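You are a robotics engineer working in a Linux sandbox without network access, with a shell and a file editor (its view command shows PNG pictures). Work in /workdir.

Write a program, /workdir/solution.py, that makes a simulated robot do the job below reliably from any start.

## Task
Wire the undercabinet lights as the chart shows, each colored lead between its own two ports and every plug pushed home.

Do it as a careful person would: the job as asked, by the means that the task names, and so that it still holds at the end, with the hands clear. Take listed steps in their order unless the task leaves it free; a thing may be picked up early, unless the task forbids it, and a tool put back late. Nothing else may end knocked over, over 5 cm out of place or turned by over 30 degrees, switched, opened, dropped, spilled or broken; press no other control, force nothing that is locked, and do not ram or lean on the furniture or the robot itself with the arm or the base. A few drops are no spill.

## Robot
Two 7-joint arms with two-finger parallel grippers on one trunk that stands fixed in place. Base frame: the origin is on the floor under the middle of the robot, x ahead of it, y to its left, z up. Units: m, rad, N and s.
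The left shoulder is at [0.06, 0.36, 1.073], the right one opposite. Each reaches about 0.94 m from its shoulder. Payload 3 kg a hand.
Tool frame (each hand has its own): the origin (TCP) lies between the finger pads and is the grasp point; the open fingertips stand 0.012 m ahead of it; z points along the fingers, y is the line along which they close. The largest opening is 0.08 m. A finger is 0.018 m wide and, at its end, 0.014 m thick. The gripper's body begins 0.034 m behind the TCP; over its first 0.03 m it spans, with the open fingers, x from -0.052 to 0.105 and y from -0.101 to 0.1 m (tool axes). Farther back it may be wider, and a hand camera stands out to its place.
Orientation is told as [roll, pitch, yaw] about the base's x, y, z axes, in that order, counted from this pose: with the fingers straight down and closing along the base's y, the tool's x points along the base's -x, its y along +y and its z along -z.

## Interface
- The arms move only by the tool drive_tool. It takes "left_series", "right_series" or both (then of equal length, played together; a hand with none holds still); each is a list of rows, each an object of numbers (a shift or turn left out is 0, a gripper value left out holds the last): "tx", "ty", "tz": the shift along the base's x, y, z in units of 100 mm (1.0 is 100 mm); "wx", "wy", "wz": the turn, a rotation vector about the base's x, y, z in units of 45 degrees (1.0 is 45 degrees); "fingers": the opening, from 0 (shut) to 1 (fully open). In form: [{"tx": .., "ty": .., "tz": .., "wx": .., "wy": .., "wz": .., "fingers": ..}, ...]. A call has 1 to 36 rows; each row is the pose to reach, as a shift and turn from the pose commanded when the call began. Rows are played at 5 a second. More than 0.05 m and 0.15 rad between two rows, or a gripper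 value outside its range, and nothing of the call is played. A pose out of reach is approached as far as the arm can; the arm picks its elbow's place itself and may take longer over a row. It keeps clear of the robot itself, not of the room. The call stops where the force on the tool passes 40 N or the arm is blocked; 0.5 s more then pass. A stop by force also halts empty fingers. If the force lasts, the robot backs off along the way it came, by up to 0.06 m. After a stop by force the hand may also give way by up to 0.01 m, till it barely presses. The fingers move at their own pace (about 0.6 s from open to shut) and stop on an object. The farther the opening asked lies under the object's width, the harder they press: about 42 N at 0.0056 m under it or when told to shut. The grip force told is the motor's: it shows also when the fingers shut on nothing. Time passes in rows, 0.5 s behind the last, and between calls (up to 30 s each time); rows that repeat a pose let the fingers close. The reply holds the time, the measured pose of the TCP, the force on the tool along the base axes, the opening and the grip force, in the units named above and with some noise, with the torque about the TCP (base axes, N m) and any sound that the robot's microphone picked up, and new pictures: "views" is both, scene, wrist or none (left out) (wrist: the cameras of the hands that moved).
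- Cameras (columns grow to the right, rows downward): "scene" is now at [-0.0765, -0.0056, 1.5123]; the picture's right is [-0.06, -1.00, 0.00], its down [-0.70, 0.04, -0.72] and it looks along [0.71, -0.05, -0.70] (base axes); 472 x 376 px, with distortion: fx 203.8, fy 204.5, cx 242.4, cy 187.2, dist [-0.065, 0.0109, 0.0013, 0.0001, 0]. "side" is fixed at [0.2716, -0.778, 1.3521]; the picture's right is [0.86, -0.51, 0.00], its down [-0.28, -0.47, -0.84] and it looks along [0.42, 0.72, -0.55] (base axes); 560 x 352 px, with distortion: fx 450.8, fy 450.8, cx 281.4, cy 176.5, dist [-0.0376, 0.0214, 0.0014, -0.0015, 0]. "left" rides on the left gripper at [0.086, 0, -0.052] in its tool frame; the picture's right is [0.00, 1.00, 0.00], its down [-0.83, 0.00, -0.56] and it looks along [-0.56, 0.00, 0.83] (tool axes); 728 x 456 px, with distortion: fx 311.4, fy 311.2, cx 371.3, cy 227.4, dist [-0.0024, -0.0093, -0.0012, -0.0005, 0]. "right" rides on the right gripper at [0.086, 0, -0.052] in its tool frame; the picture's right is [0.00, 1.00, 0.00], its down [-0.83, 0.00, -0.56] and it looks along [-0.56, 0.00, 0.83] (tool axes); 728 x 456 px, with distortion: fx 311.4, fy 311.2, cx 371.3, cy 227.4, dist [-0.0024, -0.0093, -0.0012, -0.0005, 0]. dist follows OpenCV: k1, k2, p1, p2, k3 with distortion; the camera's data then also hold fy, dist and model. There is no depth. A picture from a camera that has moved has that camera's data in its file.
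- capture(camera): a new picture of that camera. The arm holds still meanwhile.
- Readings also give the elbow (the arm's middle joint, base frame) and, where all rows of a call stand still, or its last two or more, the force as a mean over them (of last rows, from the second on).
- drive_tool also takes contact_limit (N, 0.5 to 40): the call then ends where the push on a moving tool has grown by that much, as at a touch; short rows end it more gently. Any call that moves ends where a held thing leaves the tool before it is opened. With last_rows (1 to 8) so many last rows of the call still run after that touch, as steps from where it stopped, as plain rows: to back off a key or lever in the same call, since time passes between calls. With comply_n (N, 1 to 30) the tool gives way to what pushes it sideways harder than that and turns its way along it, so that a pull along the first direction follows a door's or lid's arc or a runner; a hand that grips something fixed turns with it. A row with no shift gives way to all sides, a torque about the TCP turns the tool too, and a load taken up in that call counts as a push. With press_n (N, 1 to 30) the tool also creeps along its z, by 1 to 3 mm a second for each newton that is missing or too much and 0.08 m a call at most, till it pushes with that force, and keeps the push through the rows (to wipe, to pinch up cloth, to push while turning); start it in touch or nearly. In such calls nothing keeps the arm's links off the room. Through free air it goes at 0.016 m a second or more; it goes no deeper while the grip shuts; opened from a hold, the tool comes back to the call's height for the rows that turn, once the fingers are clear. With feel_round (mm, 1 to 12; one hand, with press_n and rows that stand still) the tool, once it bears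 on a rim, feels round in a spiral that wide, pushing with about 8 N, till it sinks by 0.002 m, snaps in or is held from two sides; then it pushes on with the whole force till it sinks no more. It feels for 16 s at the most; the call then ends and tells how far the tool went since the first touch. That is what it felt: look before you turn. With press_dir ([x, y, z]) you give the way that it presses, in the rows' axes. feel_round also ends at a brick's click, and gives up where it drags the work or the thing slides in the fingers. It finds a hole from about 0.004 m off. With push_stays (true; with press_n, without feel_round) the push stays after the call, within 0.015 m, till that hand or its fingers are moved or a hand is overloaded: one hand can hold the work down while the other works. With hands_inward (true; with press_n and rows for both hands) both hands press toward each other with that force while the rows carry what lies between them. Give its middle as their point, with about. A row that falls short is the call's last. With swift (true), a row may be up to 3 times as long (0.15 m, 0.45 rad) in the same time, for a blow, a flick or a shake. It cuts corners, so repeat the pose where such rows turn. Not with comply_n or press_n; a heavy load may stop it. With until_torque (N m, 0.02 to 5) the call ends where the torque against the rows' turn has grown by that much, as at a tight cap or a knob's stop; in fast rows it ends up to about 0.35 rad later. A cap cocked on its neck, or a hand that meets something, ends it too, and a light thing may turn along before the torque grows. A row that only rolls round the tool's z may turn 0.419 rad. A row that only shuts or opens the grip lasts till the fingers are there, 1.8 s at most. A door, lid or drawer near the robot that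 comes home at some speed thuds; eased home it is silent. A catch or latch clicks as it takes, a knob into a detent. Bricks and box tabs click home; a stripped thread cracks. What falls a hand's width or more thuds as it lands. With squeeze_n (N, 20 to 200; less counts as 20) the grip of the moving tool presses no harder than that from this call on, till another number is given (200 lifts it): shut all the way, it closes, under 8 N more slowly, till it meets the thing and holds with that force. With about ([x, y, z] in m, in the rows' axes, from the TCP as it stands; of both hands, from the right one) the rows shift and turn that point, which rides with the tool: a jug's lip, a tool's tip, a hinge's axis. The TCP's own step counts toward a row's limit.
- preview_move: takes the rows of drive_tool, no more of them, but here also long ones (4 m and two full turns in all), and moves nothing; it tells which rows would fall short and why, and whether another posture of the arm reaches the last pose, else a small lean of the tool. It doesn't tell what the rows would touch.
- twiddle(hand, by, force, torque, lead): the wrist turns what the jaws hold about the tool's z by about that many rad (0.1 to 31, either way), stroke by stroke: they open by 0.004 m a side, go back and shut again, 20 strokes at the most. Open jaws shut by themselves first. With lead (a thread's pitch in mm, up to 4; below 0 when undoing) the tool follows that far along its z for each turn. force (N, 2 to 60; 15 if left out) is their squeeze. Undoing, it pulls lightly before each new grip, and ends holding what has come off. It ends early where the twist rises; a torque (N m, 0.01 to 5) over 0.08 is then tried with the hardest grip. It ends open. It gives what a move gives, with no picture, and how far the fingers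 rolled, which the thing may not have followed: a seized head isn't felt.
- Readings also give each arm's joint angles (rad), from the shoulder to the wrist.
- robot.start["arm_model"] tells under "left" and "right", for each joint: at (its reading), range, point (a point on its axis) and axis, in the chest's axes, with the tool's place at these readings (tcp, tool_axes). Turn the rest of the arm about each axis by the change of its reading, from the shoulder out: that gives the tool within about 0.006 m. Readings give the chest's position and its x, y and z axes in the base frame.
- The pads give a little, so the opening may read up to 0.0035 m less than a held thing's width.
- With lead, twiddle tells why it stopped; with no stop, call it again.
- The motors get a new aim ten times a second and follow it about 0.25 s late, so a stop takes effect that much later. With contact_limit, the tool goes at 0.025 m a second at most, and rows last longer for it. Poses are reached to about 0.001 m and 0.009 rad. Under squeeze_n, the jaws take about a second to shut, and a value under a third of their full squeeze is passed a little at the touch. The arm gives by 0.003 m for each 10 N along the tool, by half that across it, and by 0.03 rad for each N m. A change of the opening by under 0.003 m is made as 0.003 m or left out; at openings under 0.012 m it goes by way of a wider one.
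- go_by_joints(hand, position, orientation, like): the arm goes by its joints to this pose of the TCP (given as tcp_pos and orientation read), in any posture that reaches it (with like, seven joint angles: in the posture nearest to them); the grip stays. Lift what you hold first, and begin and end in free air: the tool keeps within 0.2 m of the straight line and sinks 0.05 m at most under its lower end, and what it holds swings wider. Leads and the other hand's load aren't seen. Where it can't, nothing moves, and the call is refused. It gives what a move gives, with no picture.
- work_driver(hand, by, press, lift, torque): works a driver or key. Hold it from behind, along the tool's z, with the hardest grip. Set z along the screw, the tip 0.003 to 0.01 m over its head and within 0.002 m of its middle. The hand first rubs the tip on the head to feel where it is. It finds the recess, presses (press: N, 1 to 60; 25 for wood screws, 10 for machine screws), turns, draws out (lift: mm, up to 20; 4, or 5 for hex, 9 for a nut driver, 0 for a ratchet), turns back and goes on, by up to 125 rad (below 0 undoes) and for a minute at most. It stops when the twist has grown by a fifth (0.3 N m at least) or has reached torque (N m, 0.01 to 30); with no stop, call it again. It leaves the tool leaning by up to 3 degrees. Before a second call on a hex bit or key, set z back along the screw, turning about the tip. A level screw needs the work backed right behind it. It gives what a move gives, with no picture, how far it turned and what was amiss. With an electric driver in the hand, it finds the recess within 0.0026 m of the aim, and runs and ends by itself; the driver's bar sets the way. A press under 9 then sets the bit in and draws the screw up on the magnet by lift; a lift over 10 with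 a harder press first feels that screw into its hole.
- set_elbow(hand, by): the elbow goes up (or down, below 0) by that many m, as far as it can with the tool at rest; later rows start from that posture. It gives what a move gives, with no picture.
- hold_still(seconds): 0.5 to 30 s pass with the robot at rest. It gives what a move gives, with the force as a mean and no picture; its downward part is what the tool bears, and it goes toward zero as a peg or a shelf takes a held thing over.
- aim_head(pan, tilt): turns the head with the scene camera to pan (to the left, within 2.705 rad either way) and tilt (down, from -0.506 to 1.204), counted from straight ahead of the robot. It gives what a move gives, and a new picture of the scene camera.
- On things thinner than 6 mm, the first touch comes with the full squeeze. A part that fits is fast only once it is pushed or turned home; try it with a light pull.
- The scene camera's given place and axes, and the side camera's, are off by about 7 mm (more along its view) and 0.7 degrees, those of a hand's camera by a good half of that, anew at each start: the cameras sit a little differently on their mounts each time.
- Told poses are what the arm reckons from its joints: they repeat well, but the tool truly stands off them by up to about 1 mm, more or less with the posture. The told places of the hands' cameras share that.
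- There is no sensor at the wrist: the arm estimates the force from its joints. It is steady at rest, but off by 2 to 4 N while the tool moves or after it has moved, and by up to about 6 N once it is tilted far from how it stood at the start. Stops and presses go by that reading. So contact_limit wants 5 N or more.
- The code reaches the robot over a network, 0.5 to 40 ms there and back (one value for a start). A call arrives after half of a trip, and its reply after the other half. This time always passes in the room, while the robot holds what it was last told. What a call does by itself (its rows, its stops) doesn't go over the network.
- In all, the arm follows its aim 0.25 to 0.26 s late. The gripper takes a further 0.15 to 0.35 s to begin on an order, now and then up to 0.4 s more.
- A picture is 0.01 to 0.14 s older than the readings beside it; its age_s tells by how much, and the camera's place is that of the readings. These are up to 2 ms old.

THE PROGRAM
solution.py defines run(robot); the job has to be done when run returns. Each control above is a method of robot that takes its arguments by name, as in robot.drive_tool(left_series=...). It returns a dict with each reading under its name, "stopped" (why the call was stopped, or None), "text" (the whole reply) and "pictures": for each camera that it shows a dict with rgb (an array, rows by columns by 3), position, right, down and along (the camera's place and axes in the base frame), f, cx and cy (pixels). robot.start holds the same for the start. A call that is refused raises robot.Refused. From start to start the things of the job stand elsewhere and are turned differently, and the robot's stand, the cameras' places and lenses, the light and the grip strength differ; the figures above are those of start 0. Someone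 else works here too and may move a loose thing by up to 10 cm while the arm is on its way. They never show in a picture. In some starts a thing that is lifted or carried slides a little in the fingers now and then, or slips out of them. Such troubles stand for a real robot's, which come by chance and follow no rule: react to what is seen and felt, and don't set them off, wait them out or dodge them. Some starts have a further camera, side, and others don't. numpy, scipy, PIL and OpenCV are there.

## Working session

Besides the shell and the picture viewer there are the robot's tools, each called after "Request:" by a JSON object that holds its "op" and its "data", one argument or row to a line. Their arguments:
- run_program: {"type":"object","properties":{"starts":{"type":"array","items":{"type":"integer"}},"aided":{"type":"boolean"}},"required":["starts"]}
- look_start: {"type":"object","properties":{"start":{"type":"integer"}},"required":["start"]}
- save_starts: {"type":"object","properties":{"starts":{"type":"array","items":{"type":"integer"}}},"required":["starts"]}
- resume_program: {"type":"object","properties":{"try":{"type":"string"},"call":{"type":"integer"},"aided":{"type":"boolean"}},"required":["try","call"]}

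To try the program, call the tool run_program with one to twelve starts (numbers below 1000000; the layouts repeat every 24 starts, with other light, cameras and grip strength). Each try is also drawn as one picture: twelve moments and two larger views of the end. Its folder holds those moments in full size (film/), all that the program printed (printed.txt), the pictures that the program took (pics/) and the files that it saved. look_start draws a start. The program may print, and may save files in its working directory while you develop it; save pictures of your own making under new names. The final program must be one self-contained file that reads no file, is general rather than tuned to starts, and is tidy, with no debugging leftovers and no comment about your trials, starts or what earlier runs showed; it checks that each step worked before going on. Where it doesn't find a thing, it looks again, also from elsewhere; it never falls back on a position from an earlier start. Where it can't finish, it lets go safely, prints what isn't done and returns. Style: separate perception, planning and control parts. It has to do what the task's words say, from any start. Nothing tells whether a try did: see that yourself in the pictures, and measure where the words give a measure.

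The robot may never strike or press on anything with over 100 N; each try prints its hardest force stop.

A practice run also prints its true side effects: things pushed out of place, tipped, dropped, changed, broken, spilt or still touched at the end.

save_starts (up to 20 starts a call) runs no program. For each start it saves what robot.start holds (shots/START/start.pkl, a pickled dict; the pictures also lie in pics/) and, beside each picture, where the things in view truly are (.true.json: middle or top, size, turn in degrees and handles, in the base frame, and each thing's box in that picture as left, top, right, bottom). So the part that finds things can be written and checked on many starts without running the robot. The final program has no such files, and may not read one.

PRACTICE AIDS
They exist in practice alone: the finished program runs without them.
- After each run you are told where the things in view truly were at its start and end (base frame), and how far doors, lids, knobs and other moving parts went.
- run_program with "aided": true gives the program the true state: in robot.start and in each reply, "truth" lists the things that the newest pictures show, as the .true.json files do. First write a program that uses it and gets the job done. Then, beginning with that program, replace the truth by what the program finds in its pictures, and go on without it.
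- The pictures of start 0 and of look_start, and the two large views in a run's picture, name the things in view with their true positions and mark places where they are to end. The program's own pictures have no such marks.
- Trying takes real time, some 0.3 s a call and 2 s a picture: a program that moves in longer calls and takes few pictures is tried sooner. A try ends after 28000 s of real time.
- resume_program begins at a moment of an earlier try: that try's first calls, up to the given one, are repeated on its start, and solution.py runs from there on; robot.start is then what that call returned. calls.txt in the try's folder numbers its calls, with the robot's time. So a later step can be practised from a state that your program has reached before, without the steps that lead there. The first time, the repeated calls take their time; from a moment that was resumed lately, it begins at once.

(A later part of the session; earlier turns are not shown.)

```bash
cd /workdir/dev && wc -l src/*.py && cat src/00_head.py src/10_view.py
```

```text
  119 src/00_head.py
  184 src/10_view.py
  168 src/20_bench.py
   47 src/30_colour.py
  274 src/35_plugs.py
  249 src/50_grasps.py
  116 src/55_order.py
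  138 src/70_arms.py
  156 src/75_hand.py
  189 src/90_job.py
 1640 total
"""Wire the undercabinet lights as the chart shows.

The two hand cameras calibrate themselves, find the bench, the row of ports and the
chart, and then survey the leads before every move.  A planner picks the next plug so
that wired leads cover loose plugs as little as possible; a plug that cannot be taken
where it lies is first moved to a free place.

Unless a name says otherwise, places are given in the bench frame: x into the ports
(zero at the devices' fronts), y to the left along the row, z up from the bench top.
"""
import itertools
from collections import Counter
from dataclasses import dataclass, field, replace
from functools import cache, cached_property

import cv2
import numpy as np
from scipy import ndimage
from scipy.optimize import least_squares
from scipy.spatial.transform import Rotation

# --------------------------------------------------------------------------------------
# Sizes of the parts (m) and plain geometry
# --------------------------------------------------------------------------------------

COLOURS = ("red", "yellow", "green", "blue", "black", "white")
SIDES = ("left", "right")

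PLUG_HALF = 0.007  # half the width of a plug's square body
PLUG_FRONT = 0.014  # this and the next three: along the plug's axis, from its middle
PLUG_REAR = -0.012
PIN_TIP = 0.024
SLEEVE_END = -0.024
CORD_RADIUS = 0.0023
CORD_LENGTH = 0.315
HOLE_RADIUS = 0.0032
DEVICE_TOP = 0.074
BENCH_DEPTH = 0.245  # from the devices to the front edge
BENCH_HALF_WIDTH = 0.55
PORT_BAND = np.array([0.02, 0.05])  # heights between which ports are looked for

UP = np.array([0.0, 0.0, 1.0])
FINGERS_DOWN = np.diag([-1.0, 1.0, -1.0])


class Trouble(Exception):
    """Something that the job needs could not be found or done."""


def unit(v):
    v = np.asarray(v, float)
    return v / np.maximum(np.linalg.norm(v, axis=-1, keepdims=True), 1e-12)


def wrap(angle):
    return (angle + np.pi) % (2 * np.pi) - np.pi


def frame(heading=0.0, rise=0.0, roll=0.0):
    """Axes whose x has this heading, rises by this angle and is rolled about itself."""
    angles = np.stack(np.broadcast_arrays(heading, np.negative(rise), roll), -1)
    return Rotation.from_euler("ZYX", angles).as_matrix()


def tool_axes(heading=0.0, tilt=0.0, roll=0.0):
    """Tool axes with the fingers down, leaning by tilt toward the heading."""
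    return frame(heading, 0.0, roll) @ frame(0.0, tilt) @ FINGERS_DOWN


def turn_between(start, end):
    return Rotation.from_matrix(end @ start.T).as_rotvec()


def resample(points, count):
    """Evenly spaced points along a polyline."""
    run = np.r_[0.0, np.cumsum(np.linalg.norm(np.diff(points, axis=0), axis=1))]
    at = np.linspace(0.0, run[-1], count)
    return np.stack([np.interp(at, run, column) for column in points.T], 1)


def path_length(points):
    return np.linalg.norm(np.diff(points, axis=-2), axis=-1).sum(-1)


def ramp(value, zero_at, one_at):
    return np.clip((value - zero_at) / (one_at - zero_at), 0.0, 1.0)


@dataclass(frozen=True, eq=False)
class Pose:
    """A place and a set of axes (columns)."""

    p: np.ndarray
    axes: np.ndarray

    def __matmul__(self, other):
        return Pose(self.apply(other.p), self.axes @ other.axes)

    def apply(self, points):
        return np.asarray(points) @ self.axes.T + self.p

    def inverse(self):
        return Pose(-self.p @ self.axes, self.axes.T)

    def shifted(self, shift):
        return Pose(self.p + shift, self.axes)

    @property
    def heading(self):
        return np.arctan2(self.axes[1, 0], self.axes[0, 0])

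    @property
    def rise(self):
        return np.arcsin(self.axes[2, 0])


SAME_PLACE = Pose(np.zeros(3), np.eye(3))


# --------------------------------------------------------------------------------------
# Perception: pictures and the cameras' mounts
# --------------------------------------------------------------------------------------


def sample(image, pixels):
    """Bilinear samples of an image at pixel places of any shape; zero outside it."""
    flat = np.asarray(pixels, np.float32).reshape(-1, 2)
    padded = np.zeros(((len(flat) // 1024 + 1) * 1024, 2), np.float32)
    padded[:len(flat)] = flat
    values = cv2.remap(image, padded.reshape(-1, 1024, 2), None, cv2.INTER_LINEAR)
    tail = image.shape[2:]
    return values.reshape((-1,) + tail)[:len(flat)].reshape(pixels.shape[:-1] + tail)


def told_camera_pose(picture):
    u, _, vt = np.linalg.svd(np.array([picture[k] for k in ("right", "down", "along")]).T)
    return Pose(np.array(picture["position"], float), u @ vt)


class View:
    """An undistorted picture of a hand camera, with the camera's pose."""

    CAMERA_IN_TOOL = Pose(np.array([0.086, 0.0, -0.052]),
                          np.array([[0.0, -0.828, -0.561], [1.0, 0.0, 0.0], [0.0, -0.561, 0.828]]))

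    def __init__(self, picture, opening, mount=SAME_PLACE, base=SAME_PLACE):
        """The mount corrects the told pose; base is the robot's base in the working frame."""
        self.matrix = np.array([[picture["f"], 0.0, picture["cx"]],
                                [0.0, picture.get("fy", picture["f"]), picture["cy"]],
                                [0.0, 0.0, 1.0]])
        self.rgb = cv2.undistort(np.ascontiguousarray(picture["rgb"]), self.matrix,
                                 np.array(picture.get("dist", np.zeros(5)), float))
        self.opening = opening
        self.mount = mount
        self.pose = base @ told_camera_pose(picture) @ mount

    def project(self, points, pose=None):
        pose = pose or self.pose
        local = (np.asarray(points) - pose.p) @ pose.axes
        depth = np.maximum(local[..., 2:], 1e-4)
        return local[..., :2] / depth * self.matrix.diagonal()[:2] + self.matrix[:2, 2]

    def local_rays(self, pixels):
        flat = (np.asarray(pixels, float) - self.matrix[:2, 2]) / self.matrix.diagonal()[:2]
        return unit(np.concatenate([flat, np.ones(flat.shape[:-1] + (1,))], -1))

    def rays(self, pixels):
        return self.local_rays(pixels) @ self.pose.axes.T

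    def pixels_per_metre(self, point):
        return self.matrix[0, 0] / max((point - self.pose.p) @ self.pose.axes[:, 2], 1e-3)

    def flatten(self, image, origin, step_right, step_down, size):
        """The image as it lies on a plane; size is (columns, rows)."""
        grid = np.stack([step_right, step_down, np.asarray(origin) - self.pose.p], 1)
        return cv2.warpPerspective(image, self.matrix @ self.pose.axes.T @ grid, size,
                                   flags=cv2.INTER_LINEAR | cv2.WARP_INVERSE_MAP)

    @cached_property
    def clear(self):
        """One where the picture is not hidden by the hand's own fingers."""
        mask = np.zeros(self.rgb.shape[:2], np.float32)
        mask[3:-3, 3:-3] = 1.0
        camera = self.CAMERA_IN_TOOL @ self.mount
        inner = self.opening / 2 - 0.001
        for sign, (low, high) in itertools.product((-1, 1), ((0, 1), (1, 2))):
            levels = ((0.0135, 0.0, 0.017), (-0.007, 0.0, 0.017), (-0.036, 0.009, 0.034))
            corners = [(x, sign * (inner + y), z) for z, *ys in (levels[low], levels[high])
                       for y in ys for x in (-0.011, 0.011)]
            outline = cv2.convexHull(self.project(corners, camera).round().astype(np.int32))
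            cv2.fillConvexPoly(mask, outline, 0.0)
        return mask

    @cached_property
    def evidence(self):
        return colour_evidence(self)


def matched_features(views):
    """Rows for what two views have in common: both views' numbers and a ray of each."""
    sift = cv2.SIFT_create(1500, contrastThreshold=0.012, enable_precise_upscale=True)
    rays, codes = [], []
    for view in views:
        mask = cv2.erode(view.clear, np.ones((25, 25))).astype(np.uint8)
        points, described = sift.detectAndCompute(cv2.cvtColor(view.rgb, cv2.COLOR_RGB2GRAY), mask)
        rays.append(view.local_rays(np.reshape([point.pt for point in points], (-1, 2))))
        codes.append(described)
    rows = [np.r_[i, j, rays[i][best.queryIdx], rays[j][best.trainIdx]]
            for i, j in itertools.combinations(range(len(views)), 2) if min(len(rays[i]), len(rays[j])) > 1
            for best, second in cv2.BFMatcher().knnMatch(codes[i], codes[j], k=2)
            if best.distance < 0.75 * second.distance]
    return np.reshape(rows, (-1, 8))


def tracked_patches(views, origin, step_right, step_down, size):
    """Rows like those of matched_features, but finer, for a plane that is roughly known."""
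    grid = (origin, step_right, step_down, size)
    flats, masks = [], []
    for view in views:
        grey = np.log(view.flatten(view.rgb, *grid).mean(2, dtype=np.float32) + 12.0)
        detail = cv2.GaussianBlur(grey, (0, 0), 1.2) - cv2.GaussianBlur(grey, (0, 0), 6.0)
        flats.append((128 + 127 * np.tanh(detail / 0.1)).astype(np.uint8))
        masks.append(cv2.erode(view.flatten(view.clear, *grid), np.ones((31, 31))) > 0.99)

    def track(start, end, spots):
        return cv2.calcOpticalFlowPyrLK(flats[start], flats[end], spots, None, winSize=(21, 21), maxLevel=2)[0]

    def rays(view, spots):
        return unit((origin + spots @ np.array([step_right, step_down]) - view.pose.p) @ view.pose.axes)

    rows = [np.zeros((0, 8))]
    for i, j in itertools.combinations(range(len(views)), 2):
        here = cv2.goodFeaturesToTrack(flats[i], 80, 0.05, 12, mask=np.uint8(masks[i] & masks[j]), blockSize=9)
        if here is not None:
            there = track(i, j, here)
            good = ((np.linalg.norm(track(j, i, there) - here, axis=-1) < 0.5)
                    & (np.linalg.norm(there - here, axis=-1) < 14.0))
            rows.append(np.c_[np.tile([i, j], (good.sum(), 1)), rays(views[i], here[good]), rays(views[j], there[good])])
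    return np.vstack(rows)


def meet(poses, rows):
    """Where each pair of rays meets, by what angle they miss, and which pairs are usable."""
    axes, places = np.array([pose.axes for pose in poses]), np.array([pose.p for pose in poses])
    first, second = rows[:, :2].astype(int).T
    a = np.einsum("nij,nj->ni", axes[first], rows[:, 2:5])
    b = np.einsum("nij,nj->ni", axes[second], rows[:, 5:8])
    baseline = places[second] - places[first]
    normal = np.cross(a, b)
    square = (normal ** 2).sum(1) + 1e-12
    s = (np.cross(baseline, b) * normal).sum(1) / square
    t = (np.cross(baseline, a) * normal).sum(1) / square
    gap = (baseline * normal).sum(1) / np.sqrt(square)
    usable = (np.minimum(s, t) > 0.05) & (np.maximum(s, t) < 0.7) & (square > 0.01)
    return places[first] + a * s[:, None], gap / (np.hypot(s, t) + 1e-9), usable


def densest(values, reach):
    """Which values lie in the most crowded interval that reaches this far each way."""
    ordered = np.sort(values)
    counts = np.searchsorted(ordered, ordered + 2 * reach) - np.arange(len(ordered))
    return abs(values - ordered[counts.argmax()] - reach) <= reach


def on_bench_top(points, usable):
    """The numbers of the points in the most crowded level near the bench top."""
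    near = np.flatnonzero(usable & (abs(points[:, 2]) < 0.012) & (points[:, 0] < -0.01))
    if len(near) < 30:
        raise Trouble("too little of the bench top was seen")
    return near[densest(points[near, 2], 0.0012)]


def calibrate_mount(views, rows, tolerances, top_known=False):
    """The camera's offset from the views' poses that makes the rays meet, and where they meet.

    If the height of the bench top is known, the rays to the top must also meet on it.
    """

    def offset(x):
        return Pose(x[3:], Rotation.from_rotvec(x[:3]).as_matrix())

    def misses(x):
        points, angles, usable = meet([view.pose @ offset(x) for view in views], rows)
        return points, angles * views[0].matrix[0, 0], usable

    def residuals(x, keep, level):
        points, pixels, _ = misses(x)
        return np.r_[pixels[keep], points[level, 2] / 0.001, x / spread]

    x = np.zeros(6)
    spread = np.repeat([0.02, 0.01], 3)
    for tolerance in tolerances:
        points, pixels, usable = misses(x)
        keep = usable & (abs(pixels) < tolerance)
        level = on_bench_top(points, keep) if top_known else []
        x = least_squares(residuals, x, args=(keep, level), loss="soft_l1", f_scale=tolerance / 6, x_scale=spread).x
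    points, pixels, usable = misses(x)
    keep = usable & (abs(pixels) < 1.2)
    if keep.sum() < max(100, 0.4 * usable.sum()):
        raise Trouble("the views of a hand camera do not agree")
    return offset(x), points[keep]
```

```bash
cd /workdir/dev && cat src/20_bench.py src/30_colour.py
```

```text
# --------------------------------------------------------------------------------------
# Perception: the bench, the ports and the chart
# --------------------------------------------------------------------------------------


def thinned(points, cell):
    """One of the points from each cell of this size, so that busy patches count for no more."""
    return points[np.unique(np.floor(points / cell), axis=0, return_index=True)[1]]


def rough_top(points):
    """The height of the widest level that these points lie on."""
    heights = thinned(points, (0.03, 0.03, 0.003))[:, 2]
    return np.median(heights[densest(heights, 0.003)])


def find_bench(points, top):
    """The bench frame, from the height of the top and from points on the devices' fronts."""
    raised = thinned(points[abs(points[:, 2] - top - 0.032) < 0.022], (0.001, 0.004, 0.004))
    if len(raised) < 20:
        raise Trouble("the row of devices was not found")
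    fronts = raised[max((densest(raised @ frame(heading)[:, 0], 0.003)
                         for heading in np.linspace(-0.4, 0.4, 161)), key=np.sum)]
    right, left = np.percentile(fronts[:, 1], (1, 99))
    if len(fronts) < 20 or left - right < 0.25:
        raise Trouble("the row of devices was not found")
    middle = (left + right) / 2
    slope, offset = least_squares(lambda line: np.polyval(line, raised[:, 1] - middle) - raised[:, 0],
                                  np.polyfit(fronts[:, 1] - middle, fronts[:, 0], 1), loss="cauchy", f_scale=0.0007).x
    return Pose(np.array([offset, middle, top]), frame(-np.arctan(slope)))


def refine_calibration(views):
    """Corrections to the camera's mount and to the bench frame, from the top and the fronts."""
    top = ((0.01 - BENCH_DEPTH, -0.5, 0.0), (0.0, 0.001, 0.0), (0.001, 0.0, 0.0), (1000, 230))
    fronts = ((0.0, -0.45, 0.004), (0.0, 0.0006, 0.0), (0.0, 0.0, 0.0006), (1500, 85))
    rows = np.vstack([tracked_patches(views, *plane) for plane in (top, fronts)])
    mount, points = calibrate_mount(views, rows, (6.0, 3.0, 1.8), top_known=True)
    bench = find_bench(points, 0.0)
    return mount, bench.shifted(-bench.axes[:, 1] * (bench.p @ bench.axes[:, 1]))


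def finger_offset(views):
    """How far to the right of the tool's middle the camera sees the middle between the open fingers."""
    view = views[-1]
    grey = np.median([np.log(each.rgb.mean(2, dtype=np.float32) + 12.0) for each in views], 0)
    ys, zs = view.opening / 2 + np.arange(-0.006, 0.006, 0.0001), np.linspace(-0.003, 0.0, 10)
    edges = []
    for sign in (1, -1):
        pad = np.stack(np.broadcast_arrays(-0.0085, sign * ys[None, :], zs[:, None]), -1)
        profile = sample(grey, view.project(pad, View.CAMERA_IN_TOOL @ view.mount)).mean(0)
        edges.append(ys[ndimage.gaussian_filter1d(profile, 3.0, order=1).argmin()])
    return (edges[0] - edges[1]) / 2 if abs(sum(edges) - view.opening) < 0.002 else 0.0


def hole_map(views, ys, zs):
    """How much each place on the devices' fronts looks like a round dark hole."""
    step = ys[1] - ys[0]
    places = np.stack(np.broadcast_arrays(0.0, ys[None, :], zs[:, None]), -1)
    total, weights = np.zeros(places.shape[:2]), np.full(places.shape[:2], 1e-3)
    radius = 1.7 * HOLE_RADIUS / step
    for view in views:
        grid = (places[0, 0], (0.0, step, 0.0), (0.0, 0.0, step), (len(ys), len(zs)))
        grey = np.log(view.flatten(view.rgb, *grid).mean(2, dtype=np.float32) + 12.0)
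        grey = cv2.GaussianBlur(grey, (0, 0), 0.3 * HOLE_RADIUS / step)
        rim = [np.roll(grey, (round(radius * np.sin(a)), round(radius * np.cos(a))), (0, 1))
               for a in np.arange(12) * np.pi / 6]
        depth = np.clip(np.min(rim, 0) - grey, 0.0, 0.5)
        sight = places - view.pose.p
        distance = np.linalg.norm(sight, axis=-1)
        seen = cv2.erode(view.flatten(view.clear, *grid), np.ones((9, 9)))
        weight = seen * (sight[..., 0] / distance * (0.25 / distance) ** 2) ** 2
        total += weight * depth
        weights += weight
    return cv2.GaussianBlur(total / weights, (0, 0), 0.4 * HOLE_RADIUS / step)


def sideways_gap(views, other_views):
    """How much farther to the left one camera sees the middle ports than the other."""
    step = 0.0005
    ys, zs = np.arange(-0.2, 0.2, step), np.arange(*PORT_BAND, step)
    first, second = (hole_map(group, ys, zs)[8:-8].max(0) for group in (views, other_views))
    return step * max(range(-16, 17), key=lambda shift: first @ np.roll(second, shift))


def find_ports(views, count):
    """The mouths of the ports, from left to right."""
    step = 0.0005
    ys = np.arange(-0.55, 0.55, step)
    zs = np.arange(PORT_BAND[0] - 0.008, PORT_BAND[1] + 0.008, step)
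    holes = hole_map(views, ys, zs)
    holes[(zs < PORT_BAND[0]) | (zs > PORT_BAND[1])] = 0.0

    def peaks_along(row):
        profile = holes[row - 2:row + 3].max(0)
        peaks = np.flatnonzero(profile == ndimage.maximum_filter1d(profile, round(0.04 / step)))
        peaks = peaks[np.argsort(-profile[peaks])][:count + 1]
        return peaks, profile[peaks]

    row = max(range(2, len(zs) - 2), key=lambda row: np.sqrt(peaks_along(row)[1][:count]).sum())
    columns, strengths = peaks_along(row)
    if strengths[count - 1] < max(0.04, 1.5 * strengths[count]):
        raise Trouble("the ports could not all be made out")
    columns = np.sort(columns[:count])[::-1]
    height = np.median(zs[row - 5 + holes[row - 5:row + 6, columns].argmax(0)])
    return np.array([(0.0, y, height) for y in ys[columns]])


def runs_of(mask):
    """The first and the one-past-last index of each run of true values."""
    return np.flatnonzero(np.diff(np.r_[False, mask, False])).reshape(-1, 2)


def chart_inks(view):
    """Masks of the chart's filled wires by colour, and how dark each pixel is on its paper."""
    logs = np.log(view.rgb.astype(np.float32) + 10.0)
    paper = cv2.morphologyEx(cv2.GaussianBlur(logs, (0, 0), 1.0), cv2.MORPH_CLOSE, np.ones((17, 17)))
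    red, green, blue = np.moveaxis(cv2.GaussianBlur(logs, (0, 0), 0.7) - paper, 2, 0)
    darkness = -(red + green + blue) / 3
    inks = {"red": red - green > 0.5,
            "yellow": (green - blue > 0.5) & (abs(red - green) < 0.35),
            "green": (green - red > 0.35) & (green - blue > 0.2),
            "blue": (blue - red > 0.4) & (blue - green > 0.2),
            "black": (darkness > 0.85) & (np.ptp([red, green, blue], axis=0) < 0.3)}
    return inks, darkness


def legs_on_line(inks, darkness):
    """The colours of the wires in order, if this line crosses each wire twice and no more."""
    legs = []
    for colour, ink in inks.items():
        runs = [run for run in runs_of(ink) if run[1] - run[0] > 1]
        if len(runs) != 2 or np.ptp(runs, axis=1).max() > 14:
            return None
        legs += [(run.mean() - 0.5, colour) for run in runs]
    filled = np.array([place for place, _ in legs])
    pitch = np.diff(np.sort(filled)).min()
    places = np.arange(len(darkness))
    distance = abs(places[:, None] - filled).min(1)
    free = (distance > 0.5 * pitch) & (distance < 3.0 * pitch)
    outlines = ndimage.gaussian_filter1d(darkness * free, 0.2 * pitch + 0.5)
    outlines -= np.median(outlines[free])
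    found = []
    for _ in range(3):
        found.append((outlines.argmax(), outlines.max()))
        outlines[abs(places - outlines.argmax()) < 0.8 * pitch] = 0.0
    if found[1][1] < 2.0 * found[2][1]:
        return None
    legs += [(place, "white") for place, _ in found[:2]]
    return tuple(colour for _, colour in sorted(legs))


def read_chart(view):
    """The colour of the lead that belongs in each port, from left to right."""
    inks, darkness = chart_inks(view)
    rows, columns = np.nonzero(inks["green"] | inks["blue"] | inks["red"])
    height, width = darkness.shape
    across = np.arange(width)[::-1 if view.pose.axes[1, 0] > 0 else 1]
    votes = Counter()
    for row, slope in itertools.product(np.unique(rows // 2 * 2), np.linspace(-0.3, 0.3, 21)):
        line = (np.clip(row + slope * (across - columns.mean()), 0, height - 1).astype(int), across)
        votes[legs_on_line({colour: ink[line] for colour, ink in inks.items()}, darkness[line])] += 1
    del votes[None]
    if votes.total() < 6 or max(votes.values()) < 0.75 * votes.total():
        raise Trouble("the chart could not be read")
    return votes.most_common(1)[0][0]


# --------------------------------------------------------------------------------------
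# Perception: the leads
# --------------------------------------------------------------------------------------


def bench_behind(view):
    """Where the picture has the free bench top, in front of the devices, for a background."""
    height, width = view.clear.shape
    rays = view.rays(np.stack(np.meshgrid(np.arange(0, width, 2), np.arange(0, height, 2)), -1))
    x, y, _ = np.moveaxis(view.pose.p + rays * view.pose.p[2] / np.maximum(-rays[..., 2:], 1e-3), 2, 0)
    inside = (x > -BENCH_DEPTH) & (x < -0.001) & (abs(y) < BENCH_HALF_WIDTH)
    return cv2.resize(inside.astype(np.float32), (width, height)) * view.clear


def against_wood(view, bench):
    """The picture's logarithm less that of the wood around each place."""
    logs = np.log(cv2.GaussianBlur(view.rgb.astype(np.float32), (0, 0), 0.6) + 8.0)
    small, on_bench = logs[::4, ::4], bench[::4, ::4] >= 0.5 * bench.max()
    wood = np.median(small[on_bench], 0)
    coded = np.clip(128.5 + 150 * (small - wood) * on_bench[..., None], 0, 255).astype(np.uint8)
    window = int(0.007 * view.matrix[0, 0] / view.pose.p[2]) * 2 + 1
    local = (cv2.medianBlur(coded, window).astype(np.float32) - 128) / 150
    return logs - wood - 0.7 * cv2.resize(cv2.blur(local, (3, 3)), bench.shape[::-1])


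def colour_evidence(view):
    """For each lead colour a picture: 1 where it shows, -1 where not, 0 where that is open."""
    bench = bench_behind(view)
    red, green, blue = np.moveaxis(against_wood(view, bench), 2, 0)
    light = (red + green + blue) / 3
    shown = {"red": ramp(red - green, 0.15, 0.6) * ramp(green - blue - (red - green), 0.3, -0.1),
             "yellow": ramp(green - blue, 0.25, 0.75) * ramp(red - green, 0.55, 0.3),
             "green": ramp(green - red, 0.15, 0.55) * ramp(green - blue, -0.2, 0.0),
             "blue": ramp(blue - green, 0.25, 0.6) * ramp(green - red, 0.1, 0.25)}
    hued = np.max(list(shown.values()), 0)
    greyness = cv2.GaussianBlur(blue - red - 0.13 * light, (0, 0), 0.6)
    shown["black"] = (ramp(-light, 0.2, 0.55) * ramp(greyness - 0.08 * light, 0.09, 0.23)
                      * ramp(cv2.dilate(hued, np.ones((3, 3))), 0.7, 0.3))
    others = np.maximum(hued, shown["black"])
    shown["white"] = (ramp(greyness + 0.12 * np.maximum(light, 0.0), 0.1, 0.22) * ramp(light, -0.45, -0.2)
                      * ramp(cv2.dilate(others, np.ones((5, 5))), 0.7, 0.3))
    anything = np.maximum(others, shown["white"] * bench)
    return {colour: ((2 * value - 1 + 0.8 * np.maximum(anything - value, 0.0))
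                     * (bench if colour in ("black", "white") else view.clear)).astype(np.float32)
            for colour, value in shown.items()}
```

```bash
cd /workdir/dev && cat src/35_plugs.py
```

```text
def fused_evidence(views, colour, points):
    """The views' evidence for a colour at these places, nearer views counting for more."""
    total, weights = 0.0, 0.15
    for view in views:
        values = sample(view.evidence[colour], view.project(points))
        weight = np.minimum(0.3 / np.linalg.norm(points - view.pose.p, axis=-1), 1.5) ** 2
        total = total + weight * values
        weights = weights + weight * (values != 0.0)
    return total / weights


def share_of_leads(views, places):
    """How much of the bench top around each place the views show as leads, or do not show."""
    around = [(x, y, CORD_RADIUS) for x, y in itertools.product(np.linspace(-0.027, 0.027, 19), repeat=2)]
    values = np.array([sample(np.max(list(view.evidence.values()), 0), view.project(places[:, None] + around))
                       for view in views])
    return (np.maximum(values, 0.0).mean((0, 2)) + 0.002) / ((values != 0.0).mean((0, 2)) + 0.002)


def outline_model():
    """Points on a plug's edges: place, edge direction, the two faces that meet, and rounding."""
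    bevel = 0.0008
    low = np.array([PLUG_REAR, -PLUG_HALF, -PLUG_HALF]) + bevel
    high = np.array([PLUG_FRONT, PLUG_HALF, PLUG_HALF]) - bevel
    rows = []
    for along, first, second in ((0, 1, 2), (1, 0, 2), (2, 0, 1)):
        shares = (0.12, 0.37, 0.63, 0.88) if along == 0 else (0.22, 0.78)
        for a, b, share in itertools.product((0, 1), (0, 1), shares):
            mix = np.zeros(3)
            mix[[along, first, second]] = share, a, b
            faces = np.eye(3)[[first, second]] * [[2 * a - 1], [2 * b - 1]]
            rows.append((low + mix * (high - low), np.eye(3)[along], *faces, bevel))
    return [np.array(column) for column in zip(*rows)]


OUTLINE = outline_model()
SLEEVE_PLACES = np.repeat([-0.016, -0.019, -0.022], 2)
SLEEVE_RADII = np.repeat([0.0040, 0.0036, 0.0033], 2)
BODY_POINTS = np.array(list(itertools.product(np.linspace(PLUG_REAR + 0.003, PLUG_FRONT - 0.003, 5),
                                              (-0.004, 0.0, 0.004), [0.0])))


def outline(pose, eye):
    """Points on the plug's silhouette as seen from the eye, and its outward normals there."""
    places, directions, first, second, rounding = OUTLINE
    sight = unit(places - pose.inverse().apply(eye))
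    on_edge = (sight * first).sum(1) * (sight * second).sum(1) < 0
    normals = unit(np.cross(sight, directions))
    normals *= np.sign((normals * (first + second)).sum(1))[:, None]
    sleeve = SLEEVE_PLACES[:, None] * [1.0, 0.0, 0.0]
    flanks = unit(np.cross(sleeve - pose.inverse().apply(eye), [1.0, 0.0, 0.0]))
    flanks[1::2] *= -1
    points = np.vstack([(places + rounding[:, None] * normals)[on_edge],
                        sleeve + SLEEVE_RADII[:, None] * flanks])
    return pose.apply(points), np.vstack([normals[on_edge], flanks]) @ pose.axes.T


def edge_offsets(view, colour, pose, reach):
    """Silhouette points, their normals, how far out the seen edge lies, and how clear it is."""
    points, normals = outline(pose, view.pose.p)
    reach = max(reach, 2.5 / view.pixels_per_metre(pose.p))
    steps = np.linspace(-reach, reach, 13)[:, None]
    profile = sample(view.evidence[colour], view.project(points[:, None] + steps * normals[:, None]))
    clarity = ramp(profile[:, :2].mean(1), 0.1, 0.7) * ramp(profile[:, -2:].mean(1), -0.35, -0.85)
    return points, normals, reach * np.trapezoid(profile, axis=1) / 12, clarity


def fit_plug(views, colour, start, spread, expected=None):
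    """Fit a plug's pose to its silhouettes.

    spread tells how far the pose may be from the expected one: shifts, then turns, in
    that pose's own axes.  Each view may also be a little off by itself.
    """
    expected = expected or start
    pose, slack = start, np.zeros((len(views), 3))
    for reach in (0.006, 0.005, 0.004, 0.003, 0.0025, 0.002):
        stray = np.r_[(pose.p - expected.p) @ expected.axes,
                      turn_between(expected.axes, pose.axes) @ expected.axes]
        sigmas = np.r_[spread, np.tile([0.0007, 0.0007, 0.0003], len(views))]
        rows, targets = [np.diag(1 / sigmas)], [-np.r_[stray, np.zeros(slack.size)] / sigmas]
        for k, view in enumerate(views):
            shifted = pose.shifted(view.pose.axes[:, :2] @ slack[k, :2])
            points, normals, offsets, clarity = edge_offsets(view, colour, shifted, reach)
            noise = 0.0003 + 0.6 / view.pixels_per_metre(pose.p)
            weights = clarity / noise / np.hypot(1.0, 2 * (offsets - slack[k, 2]) / reach)
            block = np.zeros((len(points), len(sigmas)))
            block[:, :3] = normals @ expected.axes
            block[:, 3:6] = np.cross(points - shifted.p, normals) @ expected.axes
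            block[:, 6 + 3 * k:9 + 3 * k] = np.c_[normals @ view.pose.axes[:, :2], np.ones(len(points))]
            rows.append(block * weights[:, None])
            targets.append((offsets + block[:, 6 + 3 * k:8 + 3 * k] @ slack[k, :2]) * weights)
        step = np.linalg.lstsq(np.vstack(rows), np.concatenate(targets), rcond=None)[0]
        pose = Pose(pose.p + expected.axes @ step[:3],
                    Rotation.from_rotvec(expected.axes @ step[3:6]).as_matrix() @ pose.axes)
        slack = step[6:].reshape(-1, 3)
    return pose


def plug_likeness(views, colour, pose):
    """From 0 to 1: how well the colour fills the plug's body and ends at its outline."""
    filled = fused_evidence(views, colour, pose.apply(BODY_POINTS)).mean()
    edges = [clarity * ramp(abs(offsets), 0.003, 0.001)
             for view in views if sample(view.clear, view.project(pose.p)) > 0.5
             for _, _, offsets, clarity in [edge_offsets(view, colour, pose, 0.004)]]
    return max(filled, 0.0) * np.sqrt(np.concatenate(edges).mean()) if edges else 0.0


def plug_guesses(views, colour):
    """Rough poses of level plugs of this colour, the likeliest first."""
    step = 0.002
    xs, ys = np.arange(-BENCH_DEPTH - 0.03, 0.02, step), np.arange(-BENCH_HALF_WIDTH, BENCH_HALF_WIDTH, step)
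    inside = np.vstack([BODY_POINTS[:, :2], [(x, 0.0) for x in (-0.014, -0.018, -0.022, -0.026)] * 2])
    outside = np.array([(x, sign * y) for sign in (-1, 1) for x, y in (
        (0.022, 0.005), (0.01, 0.012), (0.001, 0.012), (-0.008, 0.012), (-0.019, 0.008), (-0.023, 0.007))])
    headings = np.arange(24) * np.pi / 12
    cells = np.einsum("hij,nj->hni", frame(headings)[:, :2, :2], np.vstack([inside, outside])) / step
    weights = np.r_[np.full(len(inside), 0.6 / len(inside)), np.full(len(outside), -0.4 / len(outside))]
    found = []
    for height in (PLUG_HALF, 0.016, 0.026, 0.036):
        grid = ((xs[0], ys[0], height), (step, 0.0, 0.0), (0.0, step, 0.0), (len(xs), len(ys)))
        layers = np.array([view.flatten(view.evidence[colour], *grid) for view in views])
        level = layers.sum(0) / ((layers != 0).sum(0, dtype=np.float32) + 0.15)
        centres = np.argwhere(cv2.blur(level, (5, 5)) > 0.3)[:, ::-1]
        if len(centres):
            scores = sample(level, centres[:, None, None] + cells) @ weights - 3.0 * height
            found += [(row.max(), (xs[i], ys[j], height), headings[row.argmax()])
                      for (i, j), row in zip(centres, scores)]
    guesses = []
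    for score, place, heading in sorted(found, reverse=True):
        if score > 0.25 and all(np.hypot(*(place - other.p)[:2]) > 0.013 for other in guesses):
            guesses.append(Pose(np.array(place), frame(heading)))
    return guesses


LYING_FLAT = np.array([0.01, 0.01, 0.0002, 0.005, 0.005, 0.5])
LYING_ANYHOW = np.array([0.01, 0.01, 0.008, 0.06, 0.15, 0.5])


def settle_plug(views, colour, guess):
    """The pose of a loose plug: flat on the bench unless the views clearly say otherwise."""
    level = Pose(guess.p, frame(guess.heading))
    pose = fit_plug(views, colour, guess, LYING_ANYHOW, level)
    if pose.p[2] < PLUG_HALF + 0.003 and abs(pose.rise) < 0.09:
        flat = Pose(np.r_[pose.p[:2], PLUG_HALF], frame(pose.heading))
        return fit_plug(views, colour, pose, LYING_FLAT, flat)
    return pose


def overlaps(pose, other):
    """Whether a plug at this pose would share its place with the other plug or its sleeve."""
    body = pose.apply([(x, 0.0, 0.0) for x in (-0.008, 0.0, 0.008)])
    whole = other.apply([(x, 0.0, 0.0) for x in np.arange(-0.026, 0.012, 0.004)])
    return np.linalg.norm((body[:, None] - whole) * (1.0, 1.0, 0.5), axis=-1).min() < 0.0095


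def find_loose_plugs(views, colour, count, taken):
    """Up to so many poses of plugs of this colour, other than those already taken."""
    found = []
    for guess in plug_guesses(views, colour)[:12]:
        if any(overlaps(guess, other) for other in taken + [pose for q, pose in found if q > 0.6]):
            continue
        pose = settle_plug(views, colour, guess)
        found.append((plug_likeness(views, colour, pose), pose))
    chosen = []
    for likeness, pose in sorted(found, key=lambda entry: -entry[0]):
        if likeness > 0.24 and not any(overlaps(pose, other) for other in taken + chosen):
            chosen.append(pose)
    return chosen[:count]


def trace_cord(views, colour, pose, length=0.55 * CORD_LENGTH, step=0.005, width=70):
    """Follow the cord from a plug's sleeve by a beam search; stop where it is lost."""
    swings, dips = (a.ravel() for a in np.meshgrid(np.linspace(-0.36, 0.36, 7), (-0.13, 0.0, 0.13)))
    bends = 4.0 * swings ** 2 + 5.0 * dips ** 2
    paths = pose.apply([[SLEEVE_END, 0.0, 0.0]])[None]
    headings = np.array([pose.heading + np.pi])
    rises, scores = np.array([-pose.rise]), np.zeros((1, 1))
    for _ in range(round(length / step)):
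        heading, rise = (headings[:, None] + swings).ravel(), (rises[:, None] + dips).ravel()
        parents = np.repeat(np.arange(len(paths)), len(swings))
        ends = paths[parents, -1] + step * np.stack(
            [np.cos(heading) * np.cos(rise), np.sin(heading) * np.cos(rise), np.sin(rise)], 1)
        grounded = ends[:, 2] < CORD_RADIUS
        ends[grounded, 2], rise[grounded] = CORD_RADIUS, 0.0
        seen = fused_evidence(views, colour, np.stack([ends, (ends + paths[parents, -1]) / 2])).mean(0)
        total = (scores[parents, -1] + seen - np.tile(bends, len(paths))
                 - 4.0 * ends[:, 2] - 0.5 * rise ** 2 - 2.0 * (ends[:, 0] > 0))
        order = np.argsort(-total)[:6 * width]
        cells = np.c_[ends[order] / 0.0015, heading[order] / 0.2].round()
        keep = order[np.sort(np.unique(cells, axis=0, return_index=True)[1])[:width]]
        paths = np.concatenate([paths[parents[keep]], ends[keep, None]], 1)
        scores = np.c_[scores[parents[keep]], total[keep]]
        headings, rises = heading[keep], rise[keep]
    return paths[0, :max((scores[0] + 0.25 * np.arange(scores.shape[1])).argmax(), 2) + 1]


@dataclass(frozen=True, eq=False)
class Plug:
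    """A plug with its half of the cord.

    port is the port that it is home in, if any.  A hidden plug is known only by its cord.
    """

    colour: str
    pose: Pose
    cord: np.ndarray
    port: int | None = None
    hidden: bool = False


def home_pose(mouth):
    return Pose(mouth - (PLUG_FRONT, 0.0, 0.0), np.eye(3))


def has_left_port(views, colour, mouth):
    """Whether the views show that no plug of this colour sits in the port."""
    rear = [(x, 0.0, 0.0) for x in np.linspace(SLEEVE_END, PLUG_REAR + 0.006, 8)]
    return fused_evidence(views, colour, home_pose(mouth).apply(rear)).mean() < -0.4


def stands_out(views, colour, mouth):
    """Whether the views show the plug in this port short of home."""
    home = home_pose(mouth)
    pose = fit_plug(views, colour, home.shifted((-0.002, 0.0, 0.0)), np.array([0.008, 0.001, 0.001, 0.01, 0.01, 0.02]))
    return home.p[0] - pose.p[0] > 0.0038


def hidden_partner(views, plug):
    """The plug at the far end of this one's cord, as far as the cord can be followed."""
    cord = trace_cord(views, plug.colour, plug.pose, CORD_LENGTH)[::-1]
    if path_length(cord) < 0.5 * CORD_LENGTH:
        return []
    x, y, _ = cord[0] - cord[2]
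    axes = frame(np.arctan2(y, x))
    place = np.r_[(cord[0] - SLEEVE_END * axes[:, 0])[:2], max(cord[0, 2], PLUG_HALF)]
    return [Plug(plug.colour, Pose(place, axes), cord[:len(cord) // 2], hidden=True)]


def find_plugs(views, ports, chart, filled):
    """All the plugs that can be found; filled holds the ports whose plugs are home."""
    plugs = []
    for colour in COLOURS:
        homes = {port: home_pose(ports[port]) for port in filled if chart[port] == colour}
        pair = [Plug(colour, pose, trace_cord(views, colour, pose), port) for port, pose in homes.items()]
        if len(pair) < 2:
            pair += [Plug(colour, pose, trace_cord(views, colour, pose))
                     for pose in find_loose_plugs(views, colour, 2 - len(homes), list(homes.values()))]
        plugs += pair + (hidden_partner(views, pair[0]) if len(pair) == 1 else [])
    return plugs


def has_moved(view, plug):
    """Whether a new view shows that the plug or its cord is no longer where it was seen."""
    points = np.vstack([plug.pose.apply(BODY_POINTS), plug.cord])
    near = cv2.dilate(view.evidence[plug.colour], np.ones((9, 9)))
    values = sample(near, view.project(points[np.linalg.norm(points - view.pose.p, axis=1) < 0.25]))
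    return (values < -0.6).sum() > 8 + (values > 0.0).sum()


def pin_height_error(view, expected):
    """How much higher than expected the pin of a held plug is, by the plug's three cross edges."""
    logs = np.log(cv2.GaussianBlur(view.rgb.astype(np.float32), (0, 0), 0.8) + 12.0)
    steps = cv2.Sobel(logs, -1, 0, 1, ksize=1)
    across, beside_cord = np.linspace(-1.0, 1.0, 8), np.r_[np.linspace(-1.0, -0.75, 4), np.linspace(0.75, 1.0, 4)]
    edges = np.array([[(x, y, z) for y in ys] for x, ys, z in ((PLUG_FRONT, 0.0047 * across, PLUG_HALF),
                                                               (PLUG_REAR, 0.0057 * across, PLUG_HALF),
                                                               (PLUG_REAR, 0.0063 * beside_cord, -PLUG_HALF))])
    lifts, rises = (a.ravel() for a in np.meshgrid(np.linspace(-0.008, 0.008, 65), np.linspace(-0.42, 0.42, 25)))
    points = np.einsum("nij,ekj->neki", frame(0.0, rises), 0.96 * edges) + lifts[:, None, None, None] * UP
    contrast = np.linalg.norm(np.median(sample(steps, view.project(expected.apply(points))), axis=2), axis=-1)
    best = (np.tanh(contrast / 0.18) @ (2.0, 1.0, 1.0) - 100.0 * abs(lifts) - 2.9 * abs(rises)).argmax()
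    return lifts[best] + PIN_TIP * np.sin(rises[best])
```

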